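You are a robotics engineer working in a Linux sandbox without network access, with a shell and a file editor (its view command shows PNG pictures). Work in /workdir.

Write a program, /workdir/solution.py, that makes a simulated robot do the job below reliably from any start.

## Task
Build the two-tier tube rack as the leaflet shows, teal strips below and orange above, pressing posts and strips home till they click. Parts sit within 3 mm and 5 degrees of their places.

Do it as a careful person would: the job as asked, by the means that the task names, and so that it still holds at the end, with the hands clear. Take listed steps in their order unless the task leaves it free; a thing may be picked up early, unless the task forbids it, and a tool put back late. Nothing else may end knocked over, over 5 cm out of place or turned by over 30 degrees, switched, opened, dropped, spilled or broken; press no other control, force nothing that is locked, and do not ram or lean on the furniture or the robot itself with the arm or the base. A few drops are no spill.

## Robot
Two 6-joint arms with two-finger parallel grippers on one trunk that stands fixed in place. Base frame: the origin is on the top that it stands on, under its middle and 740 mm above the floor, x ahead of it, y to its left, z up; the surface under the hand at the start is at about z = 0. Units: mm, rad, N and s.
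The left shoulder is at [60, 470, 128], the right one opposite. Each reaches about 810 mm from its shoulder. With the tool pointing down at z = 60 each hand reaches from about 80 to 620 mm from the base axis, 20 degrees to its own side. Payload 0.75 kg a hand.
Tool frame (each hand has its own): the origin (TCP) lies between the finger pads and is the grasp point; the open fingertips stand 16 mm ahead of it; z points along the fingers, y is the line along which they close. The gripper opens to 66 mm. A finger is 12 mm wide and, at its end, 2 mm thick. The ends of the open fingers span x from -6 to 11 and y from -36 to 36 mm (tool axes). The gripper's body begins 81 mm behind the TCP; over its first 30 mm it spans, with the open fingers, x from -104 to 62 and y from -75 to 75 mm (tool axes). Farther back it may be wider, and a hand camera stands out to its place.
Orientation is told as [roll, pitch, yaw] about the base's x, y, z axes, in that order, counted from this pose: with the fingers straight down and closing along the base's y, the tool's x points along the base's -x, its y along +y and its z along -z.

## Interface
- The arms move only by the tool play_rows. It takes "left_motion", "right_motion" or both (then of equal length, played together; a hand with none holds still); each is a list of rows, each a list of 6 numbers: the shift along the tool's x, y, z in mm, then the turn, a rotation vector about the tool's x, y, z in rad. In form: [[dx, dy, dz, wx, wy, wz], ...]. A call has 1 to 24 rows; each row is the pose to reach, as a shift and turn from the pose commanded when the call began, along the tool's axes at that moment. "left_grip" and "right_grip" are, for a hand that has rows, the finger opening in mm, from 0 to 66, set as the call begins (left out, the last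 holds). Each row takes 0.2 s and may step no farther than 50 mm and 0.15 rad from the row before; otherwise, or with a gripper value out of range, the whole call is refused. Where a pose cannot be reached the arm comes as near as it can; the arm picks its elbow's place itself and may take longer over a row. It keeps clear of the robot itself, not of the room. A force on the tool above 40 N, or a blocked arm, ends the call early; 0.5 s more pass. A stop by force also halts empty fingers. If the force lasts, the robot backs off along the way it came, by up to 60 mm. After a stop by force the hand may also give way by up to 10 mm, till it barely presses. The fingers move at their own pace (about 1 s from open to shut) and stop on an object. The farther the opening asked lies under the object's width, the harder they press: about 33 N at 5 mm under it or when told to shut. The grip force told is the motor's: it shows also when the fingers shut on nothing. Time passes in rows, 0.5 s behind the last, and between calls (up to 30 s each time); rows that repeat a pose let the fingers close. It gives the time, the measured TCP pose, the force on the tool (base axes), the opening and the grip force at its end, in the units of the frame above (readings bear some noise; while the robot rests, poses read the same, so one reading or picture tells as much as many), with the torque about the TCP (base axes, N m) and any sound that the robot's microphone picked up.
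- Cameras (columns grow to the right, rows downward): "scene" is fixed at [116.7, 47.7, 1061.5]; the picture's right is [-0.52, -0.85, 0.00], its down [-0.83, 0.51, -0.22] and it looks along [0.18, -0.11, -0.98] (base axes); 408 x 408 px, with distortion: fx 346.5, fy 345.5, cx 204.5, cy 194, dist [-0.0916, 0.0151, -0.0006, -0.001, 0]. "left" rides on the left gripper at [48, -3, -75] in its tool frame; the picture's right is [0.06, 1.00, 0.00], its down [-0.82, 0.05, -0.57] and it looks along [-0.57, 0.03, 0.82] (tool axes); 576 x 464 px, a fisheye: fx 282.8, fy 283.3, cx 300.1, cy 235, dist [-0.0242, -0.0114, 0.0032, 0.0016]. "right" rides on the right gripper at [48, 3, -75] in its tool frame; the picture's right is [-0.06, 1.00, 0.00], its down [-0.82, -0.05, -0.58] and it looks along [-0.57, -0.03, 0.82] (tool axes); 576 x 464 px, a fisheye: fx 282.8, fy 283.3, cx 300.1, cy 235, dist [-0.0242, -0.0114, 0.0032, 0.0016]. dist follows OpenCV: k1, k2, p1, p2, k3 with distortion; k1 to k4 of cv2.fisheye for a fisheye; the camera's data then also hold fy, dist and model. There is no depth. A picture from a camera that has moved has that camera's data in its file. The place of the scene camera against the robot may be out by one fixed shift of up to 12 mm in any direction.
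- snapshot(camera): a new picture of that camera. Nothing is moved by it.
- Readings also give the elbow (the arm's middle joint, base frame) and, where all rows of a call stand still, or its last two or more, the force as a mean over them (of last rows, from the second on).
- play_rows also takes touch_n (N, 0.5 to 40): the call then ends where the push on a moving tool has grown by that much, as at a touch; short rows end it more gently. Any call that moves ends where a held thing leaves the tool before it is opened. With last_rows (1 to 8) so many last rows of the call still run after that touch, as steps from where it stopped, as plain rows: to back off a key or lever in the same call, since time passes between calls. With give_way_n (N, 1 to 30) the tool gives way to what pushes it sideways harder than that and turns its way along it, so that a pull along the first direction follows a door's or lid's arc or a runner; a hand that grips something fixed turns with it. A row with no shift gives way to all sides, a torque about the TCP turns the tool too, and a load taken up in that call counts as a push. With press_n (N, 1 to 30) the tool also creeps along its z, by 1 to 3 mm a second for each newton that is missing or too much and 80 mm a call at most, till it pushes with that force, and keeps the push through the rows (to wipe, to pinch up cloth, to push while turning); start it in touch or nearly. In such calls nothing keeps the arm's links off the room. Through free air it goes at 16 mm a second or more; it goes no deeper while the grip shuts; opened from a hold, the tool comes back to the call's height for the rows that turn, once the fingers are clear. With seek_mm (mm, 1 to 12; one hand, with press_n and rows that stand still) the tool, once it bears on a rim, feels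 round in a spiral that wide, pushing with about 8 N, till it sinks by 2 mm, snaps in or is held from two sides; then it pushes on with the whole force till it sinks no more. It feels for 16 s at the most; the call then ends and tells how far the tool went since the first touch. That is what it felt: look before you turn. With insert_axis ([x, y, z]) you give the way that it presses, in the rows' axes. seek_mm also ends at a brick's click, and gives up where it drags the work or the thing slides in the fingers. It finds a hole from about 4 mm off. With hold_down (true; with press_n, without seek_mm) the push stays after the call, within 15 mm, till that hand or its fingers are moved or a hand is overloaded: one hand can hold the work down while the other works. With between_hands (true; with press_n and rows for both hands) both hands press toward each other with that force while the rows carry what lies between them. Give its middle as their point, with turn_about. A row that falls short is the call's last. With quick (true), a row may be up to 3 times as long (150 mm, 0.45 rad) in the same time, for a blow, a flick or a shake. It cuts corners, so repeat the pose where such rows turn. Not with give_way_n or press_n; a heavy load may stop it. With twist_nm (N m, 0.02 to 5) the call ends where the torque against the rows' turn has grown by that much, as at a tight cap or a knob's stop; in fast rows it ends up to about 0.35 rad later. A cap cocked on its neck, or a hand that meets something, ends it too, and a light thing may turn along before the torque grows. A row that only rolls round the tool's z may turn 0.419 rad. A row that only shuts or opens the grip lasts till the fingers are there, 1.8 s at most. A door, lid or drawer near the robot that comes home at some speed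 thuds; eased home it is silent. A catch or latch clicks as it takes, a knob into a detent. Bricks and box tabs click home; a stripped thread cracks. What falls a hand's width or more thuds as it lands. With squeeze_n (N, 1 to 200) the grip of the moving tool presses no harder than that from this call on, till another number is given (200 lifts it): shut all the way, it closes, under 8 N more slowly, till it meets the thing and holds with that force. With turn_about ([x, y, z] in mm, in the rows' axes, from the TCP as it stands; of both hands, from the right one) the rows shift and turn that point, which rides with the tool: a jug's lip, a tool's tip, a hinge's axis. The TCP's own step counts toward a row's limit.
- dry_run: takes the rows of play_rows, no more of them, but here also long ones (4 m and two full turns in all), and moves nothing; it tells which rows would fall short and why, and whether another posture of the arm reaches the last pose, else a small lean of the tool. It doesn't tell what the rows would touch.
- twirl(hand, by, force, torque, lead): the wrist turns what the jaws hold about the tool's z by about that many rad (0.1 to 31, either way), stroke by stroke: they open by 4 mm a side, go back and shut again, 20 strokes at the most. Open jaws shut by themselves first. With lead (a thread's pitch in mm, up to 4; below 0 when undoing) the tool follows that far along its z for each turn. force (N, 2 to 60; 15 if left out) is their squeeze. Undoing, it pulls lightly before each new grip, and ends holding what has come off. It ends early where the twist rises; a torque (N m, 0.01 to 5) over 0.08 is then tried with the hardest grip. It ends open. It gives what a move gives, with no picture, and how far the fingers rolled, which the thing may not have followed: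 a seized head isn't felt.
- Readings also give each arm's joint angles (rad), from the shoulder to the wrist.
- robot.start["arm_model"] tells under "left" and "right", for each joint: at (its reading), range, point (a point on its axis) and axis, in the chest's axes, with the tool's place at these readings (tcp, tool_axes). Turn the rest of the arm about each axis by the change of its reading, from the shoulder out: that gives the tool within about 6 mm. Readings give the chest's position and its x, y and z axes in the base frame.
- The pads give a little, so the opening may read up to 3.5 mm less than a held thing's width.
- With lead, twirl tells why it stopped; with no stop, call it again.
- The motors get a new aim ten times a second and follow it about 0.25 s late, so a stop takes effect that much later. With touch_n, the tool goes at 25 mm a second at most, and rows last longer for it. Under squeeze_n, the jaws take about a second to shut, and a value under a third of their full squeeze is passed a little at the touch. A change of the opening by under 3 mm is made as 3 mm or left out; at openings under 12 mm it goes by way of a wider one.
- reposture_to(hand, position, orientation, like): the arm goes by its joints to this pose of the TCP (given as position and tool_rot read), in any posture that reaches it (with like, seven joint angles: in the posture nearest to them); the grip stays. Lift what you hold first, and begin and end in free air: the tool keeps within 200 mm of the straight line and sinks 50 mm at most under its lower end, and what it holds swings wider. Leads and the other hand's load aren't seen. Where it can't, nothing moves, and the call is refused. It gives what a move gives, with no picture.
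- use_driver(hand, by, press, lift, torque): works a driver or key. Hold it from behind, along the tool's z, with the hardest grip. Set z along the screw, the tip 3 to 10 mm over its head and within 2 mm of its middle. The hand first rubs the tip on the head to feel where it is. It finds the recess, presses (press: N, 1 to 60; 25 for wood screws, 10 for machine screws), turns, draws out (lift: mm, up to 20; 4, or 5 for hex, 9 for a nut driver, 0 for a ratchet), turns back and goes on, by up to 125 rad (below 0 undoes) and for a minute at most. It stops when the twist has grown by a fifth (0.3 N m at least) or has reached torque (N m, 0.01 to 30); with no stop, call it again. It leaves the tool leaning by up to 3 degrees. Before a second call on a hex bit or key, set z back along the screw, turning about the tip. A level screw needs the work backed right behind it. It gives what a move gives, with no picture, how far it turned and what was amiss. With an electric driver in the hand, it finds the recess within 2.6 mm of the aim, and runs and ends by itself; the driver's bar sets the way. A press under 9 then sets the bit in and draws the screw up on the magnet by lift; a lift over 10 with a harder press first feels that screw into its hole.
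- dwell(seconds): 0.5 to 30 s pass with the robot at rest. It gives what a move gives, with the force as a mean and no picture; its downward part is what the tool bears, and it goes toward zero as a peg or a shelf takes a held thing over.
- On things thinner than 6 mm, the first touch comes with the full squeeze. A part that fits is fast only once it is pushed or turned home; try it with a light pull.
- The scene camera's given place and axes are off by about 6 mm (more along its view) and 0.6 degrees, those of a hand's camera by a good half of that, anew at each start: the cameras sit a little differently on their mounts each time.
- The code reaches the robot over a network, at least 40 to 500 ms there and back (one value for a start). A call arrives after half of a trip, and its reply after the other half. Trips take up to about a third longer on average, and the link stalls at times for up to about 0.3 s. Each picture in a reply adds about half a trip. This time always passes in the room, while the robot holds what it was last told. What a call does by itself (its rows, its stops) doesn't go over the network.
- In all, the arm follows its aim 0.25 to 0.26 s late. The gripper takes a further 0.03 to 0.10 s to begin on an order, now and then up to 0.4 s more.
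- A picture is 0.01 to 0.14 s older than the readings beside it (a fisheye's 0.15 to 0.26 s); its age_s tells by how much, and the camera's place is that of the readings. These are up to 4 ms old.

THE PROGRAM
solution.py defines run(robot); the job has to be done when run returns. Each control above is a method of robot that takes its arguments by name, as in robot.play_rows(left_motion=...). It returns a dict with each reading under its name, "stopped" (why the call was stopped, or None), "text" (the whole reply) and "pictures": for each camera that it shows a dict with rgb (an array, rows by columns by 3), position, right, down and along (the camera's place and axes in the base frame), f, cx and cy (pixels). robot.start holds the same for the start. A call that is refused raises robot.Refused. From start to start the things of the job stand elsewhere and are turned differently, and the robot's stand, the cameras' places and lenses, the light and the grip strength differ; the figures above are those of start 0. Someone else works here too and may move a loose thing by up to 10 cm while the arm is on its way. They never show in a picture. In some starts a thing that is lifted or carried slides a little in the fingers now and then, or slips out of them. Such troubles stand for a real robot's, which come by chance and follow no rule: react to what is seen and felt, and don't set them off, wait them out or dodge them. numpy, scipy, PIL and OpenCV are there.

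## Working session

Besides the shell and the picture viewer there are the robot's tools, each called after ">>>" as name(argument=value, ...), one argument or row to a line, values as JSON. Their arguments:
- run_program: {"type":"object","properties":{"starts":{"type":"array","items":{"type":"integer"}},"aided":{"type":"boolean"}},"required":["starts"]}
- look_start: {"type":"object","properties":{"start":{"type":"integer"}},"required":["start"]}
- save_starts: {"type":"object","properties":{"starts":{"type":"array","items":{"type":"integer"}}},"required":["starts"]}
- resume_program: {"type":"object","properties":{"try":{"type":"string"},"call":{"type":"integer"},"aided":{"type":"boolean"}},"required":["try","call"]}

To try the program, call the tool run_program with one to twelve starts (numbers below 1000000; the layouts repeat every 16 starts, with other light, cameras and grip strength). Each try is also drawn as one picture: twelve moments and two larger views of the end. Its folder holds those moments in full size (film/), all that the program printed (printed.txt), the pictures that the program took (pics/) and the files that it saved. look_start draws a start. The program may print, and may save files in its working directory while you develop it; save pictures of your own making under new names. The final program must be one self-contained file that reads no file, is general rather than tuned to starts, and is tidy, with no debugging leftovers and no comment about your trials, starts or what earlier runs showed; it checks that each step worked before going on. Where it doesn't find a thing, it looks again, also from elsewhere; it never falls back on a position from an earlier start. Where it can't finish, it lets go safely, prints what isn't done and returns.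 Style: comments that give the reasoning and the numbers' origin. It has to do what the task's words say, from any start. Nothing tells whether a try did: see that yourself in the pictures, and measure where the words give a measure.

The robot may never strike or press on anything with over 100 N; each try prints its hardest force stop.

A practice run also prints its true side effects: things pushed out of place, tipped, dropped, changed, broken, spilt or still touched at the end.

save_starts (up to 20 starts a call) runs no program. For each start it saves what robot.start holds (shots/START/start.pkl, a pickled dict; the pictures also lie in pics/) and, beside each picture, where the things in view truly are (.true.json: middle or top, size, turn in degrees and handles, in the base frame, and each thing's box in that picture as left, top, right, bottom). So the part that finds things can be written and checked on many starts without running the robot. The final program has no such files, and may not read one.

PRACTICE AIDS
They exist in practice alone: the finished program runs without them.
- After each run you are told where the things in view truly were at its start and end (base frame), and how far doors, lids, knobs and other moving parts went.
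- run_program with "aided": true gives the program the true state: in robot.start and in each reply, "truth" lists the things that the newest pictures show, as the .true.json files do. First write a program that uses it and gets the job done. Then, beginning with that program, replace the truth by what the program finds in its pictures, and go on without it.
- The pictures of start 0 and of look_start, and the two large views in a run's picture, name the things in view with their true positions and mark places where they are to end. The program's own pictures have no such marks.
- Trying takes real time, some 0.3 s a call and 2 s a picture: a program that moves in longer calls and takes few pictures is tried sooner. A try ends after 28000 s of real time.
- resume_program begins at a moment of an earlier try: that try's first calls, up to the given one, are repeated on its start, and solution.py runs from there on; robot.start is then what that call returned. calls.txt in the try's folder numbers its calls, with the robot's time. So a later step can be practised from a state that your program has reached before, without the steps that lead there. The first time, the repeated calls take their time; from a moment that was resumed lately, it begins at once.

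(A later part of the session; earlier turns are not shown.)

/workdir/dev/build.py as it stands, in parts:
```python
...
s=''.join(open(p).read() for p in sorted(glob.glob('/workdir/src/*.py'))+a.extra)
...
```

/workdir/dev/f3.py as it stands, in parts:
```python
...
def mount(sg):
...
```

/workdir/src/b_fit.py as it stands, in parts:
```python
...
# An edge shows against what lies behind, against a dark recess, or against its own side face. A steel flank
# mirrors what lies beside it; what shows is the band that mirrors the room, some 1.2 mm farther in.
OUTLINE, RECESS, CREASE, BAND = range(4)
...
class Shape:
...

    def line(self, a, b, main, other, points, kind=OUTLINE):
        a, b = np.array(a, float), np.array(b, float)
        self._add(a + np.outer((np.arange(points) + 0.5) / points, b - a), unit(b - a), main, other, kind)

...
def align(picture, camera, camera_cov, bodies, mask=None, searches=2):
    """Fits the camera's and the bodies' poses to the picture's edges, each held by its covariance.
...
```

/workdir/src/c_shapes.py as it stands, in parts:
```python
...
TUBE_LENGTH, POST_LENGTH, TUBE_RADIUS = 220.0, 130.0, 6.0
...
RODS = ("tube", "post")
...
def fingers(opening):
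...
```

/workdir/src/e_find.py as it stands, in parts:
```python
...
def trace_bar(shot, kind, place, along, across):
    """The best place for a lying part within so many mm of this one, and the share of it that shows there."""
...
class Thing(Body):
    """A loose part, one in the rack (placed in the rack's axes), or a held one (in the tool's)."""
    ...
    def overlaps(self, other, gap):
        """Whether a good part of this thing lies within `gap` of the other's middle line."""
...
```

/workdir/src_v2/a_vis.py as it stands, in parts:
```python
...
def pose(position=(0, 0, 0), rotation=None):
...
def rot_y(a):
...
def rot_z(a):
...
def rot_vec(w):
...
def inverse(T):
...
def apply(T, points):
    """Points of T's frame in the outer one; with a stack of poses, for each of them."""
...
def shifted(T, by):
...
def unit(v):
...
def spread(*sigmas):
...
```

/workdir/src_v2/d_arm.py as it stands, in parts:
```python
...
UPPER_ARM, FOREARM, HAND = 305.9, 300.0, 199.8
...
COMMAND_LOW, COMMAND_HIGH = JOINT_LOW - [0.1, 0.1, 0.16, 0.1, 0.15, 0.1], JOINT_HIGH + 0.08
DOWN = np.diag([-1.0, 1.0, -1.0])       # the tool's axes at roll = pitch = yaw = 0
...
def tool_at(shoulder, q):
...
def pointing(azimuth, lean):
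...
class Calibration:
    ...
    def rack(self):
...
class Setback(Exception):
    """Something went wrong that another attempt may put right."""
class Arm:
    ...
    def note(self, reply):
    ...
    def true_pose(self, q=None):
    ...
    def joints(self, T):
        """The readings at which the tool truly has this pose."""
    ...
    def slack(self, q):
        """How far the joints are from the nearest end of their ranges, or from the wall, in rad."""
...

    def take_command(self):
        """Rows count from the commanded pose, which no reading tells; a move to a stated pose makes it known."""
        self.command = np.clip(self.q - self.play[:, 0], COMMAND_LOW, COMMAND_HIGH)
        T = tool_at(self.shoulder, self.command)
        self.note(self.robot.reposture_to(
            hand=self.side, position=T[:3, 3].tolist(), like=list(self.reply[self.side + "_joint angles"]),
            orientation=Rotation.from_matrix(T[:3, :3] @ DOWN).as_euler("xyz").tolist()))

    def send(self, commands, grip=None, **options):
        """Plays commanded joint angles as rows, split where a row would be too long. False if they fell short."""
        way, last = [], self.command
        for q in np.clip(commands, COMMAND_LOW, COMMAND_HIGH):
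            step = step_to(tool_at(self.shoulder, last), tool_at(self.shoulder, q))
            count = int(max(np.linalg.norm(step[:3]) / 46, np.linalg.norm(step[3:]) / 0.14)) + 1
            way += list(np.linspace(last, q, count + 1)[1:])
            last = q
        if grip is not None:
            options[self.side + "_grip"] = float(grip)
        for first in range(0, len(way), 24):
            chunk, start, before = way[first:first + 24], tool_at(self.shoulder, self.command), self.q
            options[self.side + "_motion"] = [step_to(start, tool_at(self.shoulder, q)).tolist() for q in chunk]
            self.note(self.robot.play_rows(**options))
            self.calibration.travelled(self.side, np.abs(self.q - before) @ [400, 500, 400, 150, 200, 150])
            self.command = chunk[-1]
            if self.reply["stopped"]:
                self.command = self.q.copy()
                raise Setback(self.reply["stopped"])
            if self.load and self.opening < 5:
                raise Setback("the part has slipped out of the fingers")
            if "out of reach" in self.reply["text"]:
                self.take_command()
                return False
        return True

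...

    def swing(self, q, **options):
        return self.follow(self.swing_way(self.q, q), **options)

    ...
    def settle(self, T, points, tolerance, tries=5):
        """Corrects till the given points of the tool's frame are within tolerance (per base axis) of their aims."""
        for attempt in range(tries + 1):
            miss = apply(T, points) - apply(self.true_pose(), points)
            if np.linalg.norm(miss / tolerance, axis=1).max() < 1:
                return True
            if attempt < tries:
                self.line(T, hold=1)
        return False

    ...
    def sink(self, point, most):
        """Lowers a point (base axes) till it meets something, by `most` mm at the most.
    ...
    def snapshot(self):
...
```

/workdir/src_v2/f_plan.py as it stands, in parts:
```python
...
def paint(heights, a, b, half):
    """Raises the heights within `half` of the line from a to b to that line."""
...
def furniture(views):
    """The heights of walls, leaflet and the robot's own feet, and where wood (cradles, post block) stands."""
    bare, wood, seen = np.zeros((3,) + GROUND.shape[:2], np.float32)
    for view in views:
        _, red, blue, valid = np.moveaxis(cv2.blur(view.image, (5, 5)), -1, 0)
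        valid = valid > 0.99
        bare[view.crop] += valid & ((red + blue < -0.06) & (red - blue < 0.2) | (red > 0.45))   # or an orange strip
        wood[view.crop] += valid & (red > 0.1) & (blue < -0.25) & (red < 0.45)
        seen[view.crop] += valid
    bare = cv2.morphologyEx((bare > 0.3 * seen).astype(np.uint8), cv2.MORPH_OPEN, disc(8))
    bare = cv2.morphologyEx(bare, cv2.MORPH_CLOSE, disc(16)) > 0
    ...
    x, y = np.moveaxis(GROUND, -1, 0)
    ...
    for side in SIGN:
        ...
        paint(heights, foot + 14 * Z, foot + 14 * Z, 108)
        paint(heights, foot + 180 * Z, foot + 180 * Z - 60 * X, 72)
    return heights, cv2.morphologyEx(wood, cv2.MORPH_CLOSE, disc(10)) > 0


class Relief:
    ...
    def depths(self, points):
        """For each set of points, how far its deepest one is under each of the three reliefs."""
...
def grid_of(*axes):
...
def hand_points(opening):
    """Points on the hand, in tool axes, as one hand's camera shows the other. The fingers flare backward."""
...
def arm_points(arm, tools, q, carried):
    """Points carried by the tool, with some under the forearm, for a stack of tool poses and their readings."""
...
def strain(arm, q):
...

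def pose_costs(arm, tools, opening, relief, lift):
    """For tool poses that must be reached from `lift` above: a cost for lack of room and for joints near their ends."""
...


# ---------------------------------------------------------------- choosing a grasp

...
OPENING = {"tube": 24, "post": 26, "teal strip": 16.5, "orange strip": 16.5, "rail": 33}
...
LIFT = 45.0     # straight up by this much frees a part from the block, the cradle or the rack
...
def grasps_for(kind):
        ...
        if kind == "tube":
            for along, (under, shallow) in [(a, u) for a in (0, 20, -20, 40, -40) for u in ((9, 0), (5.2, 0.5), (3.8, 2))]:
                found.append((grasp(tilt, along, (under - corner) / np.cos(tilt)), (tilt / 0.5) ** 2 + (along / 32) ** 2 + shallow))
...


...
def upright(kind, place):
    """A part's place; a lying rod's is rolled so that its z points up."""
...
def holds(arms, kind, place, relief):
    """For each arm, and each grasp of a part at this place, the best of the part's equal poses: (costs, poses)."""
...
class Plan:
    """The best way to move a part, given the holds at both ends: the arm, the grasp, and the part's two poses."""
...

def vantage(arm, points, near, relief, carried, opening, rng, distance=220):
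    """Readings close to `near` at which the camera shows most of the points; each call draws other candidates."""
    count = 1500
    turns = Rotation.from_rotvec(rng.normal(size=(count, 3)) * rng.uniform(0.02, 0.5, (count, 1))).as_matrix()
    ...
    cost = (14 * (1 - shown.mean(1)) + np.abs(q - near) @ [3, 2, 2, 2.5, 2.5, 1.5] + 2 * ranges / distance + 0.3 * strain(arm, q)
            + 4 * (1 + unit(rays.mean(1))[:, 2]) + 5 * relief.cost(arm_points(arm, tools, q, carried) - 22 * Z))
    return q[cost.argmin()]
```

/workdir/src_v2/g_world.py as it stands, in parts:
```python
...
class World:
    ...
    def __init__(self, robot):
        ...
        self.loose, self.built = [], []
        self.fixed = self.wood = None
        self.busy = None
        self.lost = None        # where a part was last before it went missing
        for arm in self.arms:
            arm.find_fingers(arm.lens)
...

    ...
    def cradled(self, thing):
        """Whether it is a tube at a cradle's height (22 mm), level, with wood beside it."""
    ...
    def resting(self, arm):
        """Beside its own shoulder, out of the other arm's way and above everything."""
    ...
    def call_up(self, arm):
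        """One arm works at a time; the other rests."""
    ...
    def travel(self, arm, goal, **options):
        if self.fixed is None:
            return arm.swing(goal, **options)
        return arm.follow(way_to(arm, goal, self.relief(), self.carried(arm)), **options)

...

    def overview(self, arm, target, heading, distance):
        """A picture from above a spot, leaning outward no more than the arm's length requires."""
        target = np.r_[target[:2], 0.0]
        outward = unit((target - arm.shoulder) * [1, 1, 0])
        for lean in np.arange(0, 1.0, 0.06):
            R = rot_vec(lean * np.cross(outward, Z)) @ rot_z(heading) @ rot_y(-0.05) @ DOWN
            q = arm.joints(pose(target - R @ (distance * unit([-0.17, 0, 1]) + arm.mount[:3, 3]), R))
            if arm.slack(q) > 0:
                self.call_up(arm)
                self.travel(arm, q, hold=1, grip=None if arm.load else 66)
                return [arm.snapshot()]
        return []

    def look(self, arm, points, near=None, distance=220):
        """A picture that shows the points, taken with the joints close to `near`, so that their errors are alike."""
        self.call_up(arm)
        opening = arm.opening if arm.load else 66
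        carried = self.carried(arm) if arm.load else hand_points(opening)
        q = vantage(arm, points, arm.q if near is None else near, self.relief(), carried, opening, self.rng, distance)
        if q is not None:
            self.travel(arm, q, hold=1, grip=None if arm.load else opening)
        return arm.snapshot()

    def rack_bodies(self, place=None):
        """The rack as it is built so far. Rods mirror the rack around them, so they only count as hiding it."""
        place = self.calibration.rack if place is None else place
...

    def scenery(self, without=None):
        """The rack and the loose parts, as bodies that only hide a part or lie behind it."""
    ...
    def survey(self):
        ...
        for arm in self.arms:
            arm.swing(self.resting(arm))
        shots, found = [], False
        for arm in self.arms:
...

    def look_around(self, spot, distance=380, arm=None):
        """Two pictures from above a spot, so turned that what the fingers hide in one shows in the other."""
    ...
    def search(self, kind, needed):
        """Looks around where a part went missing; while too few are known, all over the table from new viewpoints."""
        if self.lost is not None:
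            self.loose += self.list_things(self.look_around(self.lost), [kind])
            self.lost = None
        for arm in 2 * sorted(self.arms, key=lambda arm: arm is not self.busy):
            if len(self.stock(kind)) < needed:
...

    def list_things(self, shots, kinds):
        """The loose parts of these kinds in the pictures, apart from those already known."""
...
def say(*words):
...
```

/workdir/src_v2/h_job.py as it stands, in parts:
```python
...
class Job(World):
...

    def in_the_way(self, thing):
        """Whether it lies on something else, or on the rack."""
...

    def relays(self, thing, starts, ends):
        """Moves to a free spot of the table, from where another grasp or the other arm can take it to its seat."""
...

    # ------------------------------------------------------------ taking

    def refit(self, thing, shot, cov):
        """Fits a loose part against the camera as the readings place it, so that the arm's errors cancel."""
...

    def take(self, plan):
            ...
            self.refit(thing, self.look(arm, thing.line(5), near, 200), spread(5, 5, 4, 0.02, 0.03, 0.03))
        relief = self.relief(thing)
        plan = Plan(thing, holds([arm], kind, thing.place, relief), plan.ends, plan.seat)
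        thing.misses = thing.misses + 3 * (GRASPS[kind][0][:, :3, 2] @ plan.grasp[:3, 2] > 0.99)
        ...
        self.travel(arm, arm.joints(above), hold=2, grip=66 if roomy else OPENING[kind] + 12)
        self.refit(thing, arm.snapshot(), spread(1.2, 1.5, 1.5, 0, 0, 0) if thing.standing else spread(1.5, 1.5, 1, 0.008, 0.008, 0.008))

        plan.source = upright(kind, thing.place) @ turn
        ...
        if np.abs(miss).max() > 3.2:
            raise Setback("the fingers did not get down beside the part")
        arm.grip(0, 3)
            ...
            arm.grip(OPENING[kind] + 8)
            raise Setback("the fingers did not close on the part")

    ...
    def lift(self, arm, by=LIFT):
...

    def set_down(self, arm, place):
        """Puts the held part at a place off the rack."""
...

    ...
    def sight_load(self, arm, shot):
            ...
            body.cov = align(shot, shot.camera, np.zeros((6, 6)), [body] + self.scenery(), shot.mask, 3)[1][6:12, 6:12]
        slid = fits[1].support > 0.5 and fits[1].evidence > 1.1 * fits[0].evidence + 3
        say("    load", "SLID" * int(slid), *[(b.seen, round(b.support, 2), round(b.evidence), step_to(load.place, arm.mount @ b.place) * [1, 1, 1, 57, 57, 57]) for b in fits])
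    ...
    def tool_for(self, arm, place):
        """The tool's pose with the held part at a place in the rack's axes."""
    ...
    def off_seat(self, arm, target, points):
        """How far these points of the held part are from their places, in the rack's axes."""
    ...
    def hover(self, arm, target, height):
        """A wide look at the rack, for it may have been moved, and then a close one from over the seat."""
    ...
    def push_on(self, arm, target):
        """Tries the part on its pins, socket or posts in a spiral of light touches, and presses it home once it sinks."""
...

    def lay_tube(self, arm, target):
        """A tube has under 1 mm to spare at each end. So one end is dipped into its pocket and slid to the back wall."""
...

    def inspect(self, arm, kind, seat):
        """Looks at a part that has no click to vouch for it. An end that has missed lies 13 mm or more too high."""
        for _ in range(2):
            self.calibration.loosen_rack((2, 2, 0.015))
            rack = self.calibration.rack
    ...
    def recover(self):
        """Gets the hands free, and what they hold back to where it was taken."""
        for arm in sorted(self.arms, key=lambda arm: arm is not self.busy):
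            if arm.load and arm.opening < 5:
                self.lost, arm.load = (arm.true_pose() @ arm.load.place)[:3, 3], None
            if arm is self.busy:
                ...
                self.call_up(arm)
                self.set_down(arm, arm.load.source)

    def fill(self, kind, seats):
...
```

```bash
cd /workdir; cat > dev/edit.py <<'E'
def edit(p,*pairs):
    p='/workdir/src/'+p; s=open(p).read()
    for a,b in pairs:
        key=a[0] if isinstance(a,tuple) else a
        if s.count(key)!=1: print('!!! NOT APPLIED',p,repr(key[:70]),s.count(key)); continue
        if isinstance(a,tuple):
            i=s.index(a[0]); j=s.index(a[1],i) if a[1] else len(s); s=s[:i]+b+s[j:]
        else: s=s.replace(a,b)
    open(p,'w').write(s)
E
python3 - <<'E'
exec(open('/workdir/dev/edit.py').read())
edit('b_fit.py',("some 1.2 mm farther in.","some 1.2 mm farther in (0.2 in the hand)."))
edit('d_arm.py',
(("    def take_command(self):","    def send(self"),'''    def take_command(self):
        """Rows count from the commanded pose, which no reading tells; a move to a stated pose makes it known."""
        for rise in (0, 15, 40):        # it is refused close to the robot's own body
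            self.command = np.clip(self.joints(shifted(self.true_pose(), rise * Z)) - self.play[:, 0], COMMAND_LOW, COMMAND_HIGH)
            T = tool_at(self.shoulder, self.command)
            try:
                return self.note(self.robot.reposture_to(
                    hand=self.side, position=T[:3, 3].tolist(), like=list(self.reply[self.side + "_joint angles"]),
                    orientation=Rotation.from_matrix(T[:3, :3] @ DOWN).as_euler("xyz").tolist()))
            except self.robot.Refused:
                self.command = self.q - self.play[:, 0]

'''),
('''            if attempt < tries:
                self.line(T, hold=1)
        return False''','''            if attempt == tries or not self.line(T, hold=1):
                return False'''),
(("    def swing(self, q","    def line(self"),""))
edit('f_plan.py',
('''        paint(heights, foot + 180 * Z, foot + 180 * Z - 60 * X, 72)
''','''        paint(heights, foot + 85 * Z, foot + 85 * Z, 100)
        paint(heights, foot + 170 * Z, foot + 170 * Z - 60 * X, 62)
'''),
(("def pose_costs(","# ---------------------------------------------------------------- choosing a grasp"),'''def foot_room(arm, q, carried):
    """The robot keeps its hand, as the readings place it, out of a cylinder round the arm's foot (sized by dry runs)."""
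    hands = Rotation.from_euler("ZY", np.c_[q[:, 0], q[:, 1] + q[:, 2]]) * Rotation.from_euler("ZYZ", q[:, 3:])
    wrists = UPPER_ARM * pointing(q[:, 0], q[:, 1]) + FOREARM * pointing(q[:, 0], q[:, 1] + q[:, 2])
    x, y, z = np.moveaxis(wrists[:, None] + (carried + HAND * Z) @ hands.inv().as_matrix(), -1, 0)
    return np.maximum(np.hypot(x, y) - 112, z + arm.shoulder[2] - 87).min(1)


def pose_costs(arm, tools, opening, relief, lift):
    """For tool poses that must be reached from `lift` above: a cost for lack of room and for joints near their ends."""
    q, hand = arm.joints(tools), hand_points(opening)
    cost = np.maximum(strain(arm, q), strain(arm, arm.joints(shifted(tools, lift * Z))))
    ok = np.isfinite(cost)
    if ok.any():
        cost[ok] += relief.cost(arm_points(arm, tools[ok], q[ok], hand))
    folded = ok & (q[:, 2] > 2)
    if folded.any():
        cost[folded] += 0.06 * np.maximum(18 - foot_room(arm, q[folded], hand), 0) ** 2
    return cost


'''),
("for a in (0, 20, -20, 40, -40) for u in ((9, 0), (5.2, 0.5), (3.8, 2))]:","for a in (0, 20, -20, 40, -40, 65, -65) for u in ((9, 0), (5.2, 0.5), (3.8, 2))]:"),
('''def vantage(arm, points, near, relief, carried, opening, rng, distance=220):
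    """Readings close to `near` at which the camera shows most of the points; each call draws other candidates."""
    count = 1500''','''def vantage(arm, points, near, relief, carried, opening, rng, distance, aim):
    """Readings close to `near` at which the camera shows most of the points; each call draws other candidates.

    It is to look along `aim`, the more strictly the longer that is.
    """
    count = 3000'''),
("            + 4 * (1 + unit(rays.mean(1))[:, 2]) + 5","            - unit(rays.mean(1)) @ aim + 5"))
edit('g_world.py',
('''        self.fixed = self.wood = None
        self.busy = None
        self.lost = None        # where a part was last before it went missing
''','''        # Till the table has been seen, all of it is taken to be as high as a standing post.
        self.fixed, self.wood = furniture([])
        self.fixed = np.maximum(self.fixed, 140)
        self.busy = None
        self.lost = None        # a part that has gone missing, where it was last
'''),
('''        if self.fixed is None:
            return arm.swing(goal, **options)
''',''),
(("    def overview(self","    def rack_bodies"),'''    def overview(self, arm, target, heading, distance):
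        """A picture from above a spot, leaning and turning no more than the arm's length and the walls require."""
        target = np.r_[target[:2], 0.0]
        sideways = np.cross(unit((target - arm.shoulder) * [1, 1, 0]), Z)
        changes = grid_of(np.arange(-8, 17) * 0.06, np.arange(-3, 4) * 0.25)
        turns = [rot_vec(lean * sideways) @ rot_z(heading + turn) @ rot_y(-0.05) @ DOWN for lean, turn in changes]
        tools = np.array([pose(target - R @ (distance * unit([-0.17, 0, 1]) + arm.mount[:3, 3]), R) for R in turns])
        costs = pose_costs(arm, shifted(tools, -20 * Z), 66, self.relief(), 20) + np.abs(changes) @ [12, 6]
        if costs.min() > 18:
            return []
        self.call_up(arm)
        self.travel(arm, arm.joints(tools[costs.argmin()]), hold=1, grip=None if arm.load else 66)
        return [arm.snapshot()]

    def look(self, arm, points, near=None, distance=220, aim=-4 * Z):
        """A picture that shows the points, taken with the joints close to `near`, so that their errors are alike."""
        self.call_up(arm)
        opening = arm.opening if arm.load else 66
        carried = self.carried(arm) if arm.load else hand_points(opening)
        q = vantage(arm, points, arm.q if near is None else near, self.relief(), carried, opening, self.rng, distance, aim)
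        if q is not None:
            self.travel(arm, q, hold=1, grip=None if arm.load else opening)
        return arm.snapshot()

'''),
('''            arm.swing(self.resting(arm))
        shots, found''','''            self.travel(arm, self.resting(arm))
        shots, found'''),
('''        if self.lost is not None:
            self.loose += self.list_things(self.look_around(self.lost), [kind])
            self.lost = None
''','''        if self.lost:
            lost, self.lost = self.lost, None
            for thing in self.list_things(self.look_around(lost.place[:3, 3]), [lost.kind]):
                thing.misses = lost.misses * thing.overlaps(lost, 16)
                self.loose.append(thing)
'''))
edit('h_job.py',
(("    def relays(self","    # ------------------------------------------------------------ taking"),'''    def free_spots(self, thing):
        """Places on the bare table where this part could lie with 20 mm to spare."""
        spots = np.array([pose((x, y, TUBE_RADIUS * (thing.kind in RODS)), rot_z(turn)) for x, y, turn in grid_of(
            np.arange(130, 560, 35), np.arange(-440, 441, 40), np.radians([0, 45, 90, 135]))])
        footprint = grid_of(np.linspace(-0.5, 0.5, 17) * thing.length, [-12, 12], [0])
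        return spots[self.relief(thing).depths(apply(spots, footprint) * [1, 1, 0])[2] == 0]

    def relays(self, thing, starts, ends):
        """Moves to a free spot of the table, from where another grasp or the other arm can take it to its seat."""
        relief, plans = self.relief(thing), []
        for place in self.rng.permutation(self.free_spots(thing))[:60 * (thing.kind != "post")]:
            between = holds(self.arms, thing.kind, place, relief)
            plans.append(Plan(thing, starts, between))
            plans[-1].cost += Plan(Thing(thing.kind, place), between, ends).cost + 3
        return plans

'''),
(("    def refit(self","        relief = self.relief(thing)\n        plan = Plan(thing, holds([arm]"),'''    def lose(self, thing, reason):
        self.loose.remove(thing)
        self.lost = thing
        raise Setback(reason)

    def refit(self, thing, shot, afresh=False):
        """Fits a loose part against the camera as the readings place it, so that the arm's errors cancel."""
        place, share = upright(thing.kind, thing.place), 0
        if thing.standing:      # its ring tells little about its height, which the block fixes
            cov = spread(1.2, 5, 5, 0, 0, 0) if afresh else spread(1.2, 1.5, 1.5, 0, 0, 0)
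        else:
            # Between two postures, the readings' errors differ by about a millimetre.
            cov = spread(4, 4, 5, 0.02, 0.05, 0.03) if afresh else thing.cov + spread(1.1, 1.1, 0.8, 0.005, 0.005, 0.005)
            traced, share = trace_bar(shot, thing.kind, place, 40 * afresh, 2 + 10 * afresh)
            if afresh and share > 0.4 and thing.kind != "rail":     # a rail is too tall to be traced on one plane
                place = traced
        trial = Thing(thing.kind, place, cov)
        cov = align(shot, shot.camera, np.zeros((6, 6)), [trial] + self.scenery(thing), shot.mask, 3)[1]
        say("    refit", round(share, 2), trial.seen, round(trial.support, 2), trial.place[:3, 3] - thing.place[:3, 3], trial.place[:3, 3],
            np.degrees(trial.place[2, :2]))
        # The rack is no ground to trace a part against; there, and for a standing post, the edges have to do.
        by_edges = (thing.standing or self.on_rack(thing)) and trial.seen > 11 and trial.support > 0.45
        if share < 0.35 and not by_edges:
            self.lose(thing, f"a {thing.kind} is no longer where it was")
        thing.place, thing.cov = trial.place, cov[6:12, 6:12]

    def measure(self, arm, thing, near):
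        """Looks at a part from afar. A tube may lie aslant on other things, which only shows from two sides."""
        if thing.standing:
            self.refit(thing, self.look(arm, thing.place[:3, 3] + np.outer([45, 65], Z), near, 140), True)
        elif thing.kind in RODS:
            across = upright(thing.kind, thing.place)[:3, 1]
            for k in (1, -1):
                self.refit(thing, self.look(arm, thing.line(5), near, 190, 30 * (0.3 * k * across - Z)), k > 0)
        else:
            self.refit(thing, self.look(arm, thing.line(5), near, 200), True)

    def take(self, plan):
        """Measures the part from afar and from close by, and grips it. Gives the plan as it was carried out."""
        arm, thing, kind = plan.arm, plan.thing, plan.thing.kind
        self.measure(arm, thing, arm.joints(plan.source @ plan.grasp))
'''),
("        self.refit(thing, arm.snapshot(), spread(1.2, 1.5, 1.5, 0, 0, 0) if thing.standing else spread(1.5, 1.5, 1, 0.008, 0.008, 0.008))\n","        self.refit(thing, arm.snapshot())\n"),
('''            raise Setback("the fingers did not get down beside the part")''','''            self.lose(thing, "the fingers did not get down beside the part")'''),
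('''            raise Setback("the fingers did not close on the part")''','''            self.lose(thing, "the fingers did not close on the part")'''),
(("    def in_the_way(self","    def free_spots"),'''    def on_rack(self, thing):
        return (np.abs(apply(inverse(self.calibration.rack), thing.line(5))[:, :2]) < [122, 104]).all(1).any()

    def in_the_way(self, thing):
        """Whether it lies on something else, or on the rack."""
        return self.on_rack(thing) or (thing.kind == "tube" and thing.place[2, 3] > 9 and not self.cradled(thing))

'''),
('''    def set_down(self, arm, place):''','''    def put_aside(self, arm):
        """A post goes back into the block; any other part to the nearest free spot that suits the way it is held."""
        load, place = arm.load, arm.load.source
        spots = self.free_spots(load)
        if len(spots) and not (load.kind == "post" and abs(place[2, 0]) > 0.8):
            spots = np.r_[spots, spots @ pose(rotation=rot_z(np.pi))]
            tools = spots @ inverse(load.place)
            costs = pose_costs(arm, tools, OPENING[load.kind], self.relief(), LIFT) + np.abs(arm.joints(tools) - arm.q).sum(1)
            place = spots[costs.argmin()] if np.isfinite(costs.min()) else place
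        self.set_down(arm, place)

    def set_down(self, arm, place):'''),
("fits[1].evidence > 1.1 * fits[0].evidence + 3","fits[1].evidence > 1.1 * fits[0].evidence + 3.5"),
(("    def lay_tube(self","    def inspect(self"),'''    def lay_tube(self, arm, target, attempt):
        """A tube has under 1 mm to spare at each end. So one end is dipped into its pocket and slid to the back wall.

        A second attempt dips and slides farther, in case the tube is not where it is thought to be in the fingers.
        """
        self.hover(arm, target, 28)

        def dipped(k, angle, out, up):
            end = target[:3, 3] + k * TUBE_LENGTH / 2 * X
            return self.tool_for(arm, pose(end + k * out * X + up * Z, rot_y(k * angle)) @ pose(-end) @ target)

        # First the end that the camera sees, if the arm allows.
        seen = -np.sign((target @ inverse(arm.load.place))[0, 0])
        first = max((seen, -seen), key=lambda k: min(arm.slack(arm.joints(dipped(k, 0.08, 0, 18))), 0.03))
        ends, pads = np.outer([1, -1], TUBE_LENGTH / 2 * X), -(arm.load.place[:3, 3] @ arm.load.place[:3, 0]) * X
        angle, back, out, up = ((0.08, -6, 3, 2.5), (0.11, -10, 7, 0))[attempt]
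        for k in (first, -first):
            arm.line(dipped(k, angle, back, 18), hold=1)
            arm.settle(dipped(k, angle, back, 18), arm.load.line(), [2, 1.8, 4], 3)
            for place in (dipped(k, angle, back, up), dipped(k, angle, out, up), dipped(k, 0, out - 0.5, 2)):
                arm.line(place, pace=5, free=False)
                say("    tube", k, *self.off_seat(arm, target, ends), arm.force)
            arm.sink(apply(self.calibration.rack @ target, pads), 12)
            height = self.off_seat(arm, target, pads)[2]
            say("    tube down", round(height, 1), pads[0].round(), *self.off_seat(arm, target, ends), arm.force)
            # With an end on top of a wall, its middle would stay 6.5 mm too high; with nothing under it, it sinks on.
            if -6 < height < 4 + 1.5 * attempt:
                return True
            self.lift(arm, 20 - min(height, 2))
        return False

'''),
('''        for _ in range(2):
            if (self.lay_tube if kind == "tube" else self.push_on)(arm, target):''','''        for attempt in range(2):
            if self.lay_tube(arm, target, attempt) if kind == "tube" else self.push_on(arm, target):'''),
('''                self.lost, arm.load = (arm.true_pose() @ arm.load.place)[:3, 3], None''','''                self.lost, arm.load = Thing(arm.load.kind, arm.true_pose() @ arm.load.place), None'''),
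('''        """Gets the hands free, and what they hold back to where it was taken."""''','''        """Gets the hands free."""'''),
("                self.set_down(arm, arm.load.source)\n","                self.put_aside(arm)\n"))
E
grep -n "swing(" src/*.py; python3 dev/build.py && (python3 dev/p1.py 32 18 & python3 dev/p1.py 22 30; wait)
```

```text
6 tu:r2 r1 r3 r3 r3 | te:l1 r27 | po:l2/39 l0/18 r0/10 r0/10 | ra:r0 l2 | tu:r2 l3 l4 r5 l5 | or:l2 r3 4
0 tu:r0 l0 r3 l3 l4 | te:r2 r4 | po:r3/54 r1/18 r0/18 r0/10 | ra:l0 r7 | tu:l0 r1 r3 r4 r31 | or:l0 r12R r4 7
14 tu:l3 l0 r2 l3 l3 | te:r0 l0 | po:r3/54 r1/39 r0/10 r0/10 | ra:r0 l0 | tu:r1 r3 r4 r18 l24 | or:l0 r30 9
2 tu:r0 r2 l5 l3 l3 | te:r0 l0 | po:r3/54 r1/39 r0/10 r0/10 | ra:l0 r0 | tu:l1 l2 l1 r4 r17 | or:l0 r0 7
```

```bash
cd /workdir; ls; wc -l src/*.py; ls runs | tail -12; cat dev/build.py
```

```text
dev
pics
runs
shots
solution.py
src
src_v1
src_v2
start0
   114 src/a_vis.py
   300 src/b_fit.py
   153 src/c_shapes.py
   333 src/d_arm.py
   208 src/e_find.py
   276 src/f_plan.py
   273 src/g_world.py
   407 src/h_job.py
  2064 total
015_start1
015_start10
016_start11
016_start12
016_start33
016_start35
016_start36
016_start42
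016_start7
016_start8
017_start7
017_start8
import sys,glob,argparse
# python3 dev/build.py [--final] [--last STEP] [--resume RUN STEP] [extra files] -> solution.py
a=argparse.ArgumentParser(); a.add_argument('extra',nargs='*'); a.add_argument('--last',type=int,default=99); a.add_argument('--resume',nargs=2); a.add_argument('--final',action='store_true'); a=a.parse_args()
s=''.join(open(p).read() for p in sorted(glob.glob('/workdir/src/*.py'))+a.extra)
if not a.final:
    s+=open('/workdir/dev/trace.py').read()+f"_LAST={a.last}\n_RESUME={(a.resume[0],int(a.resume[1])) if a.resume else None}\n"
open('/workdir/solution.py','w').write(s); compile(s,'solution.py','exec')
```

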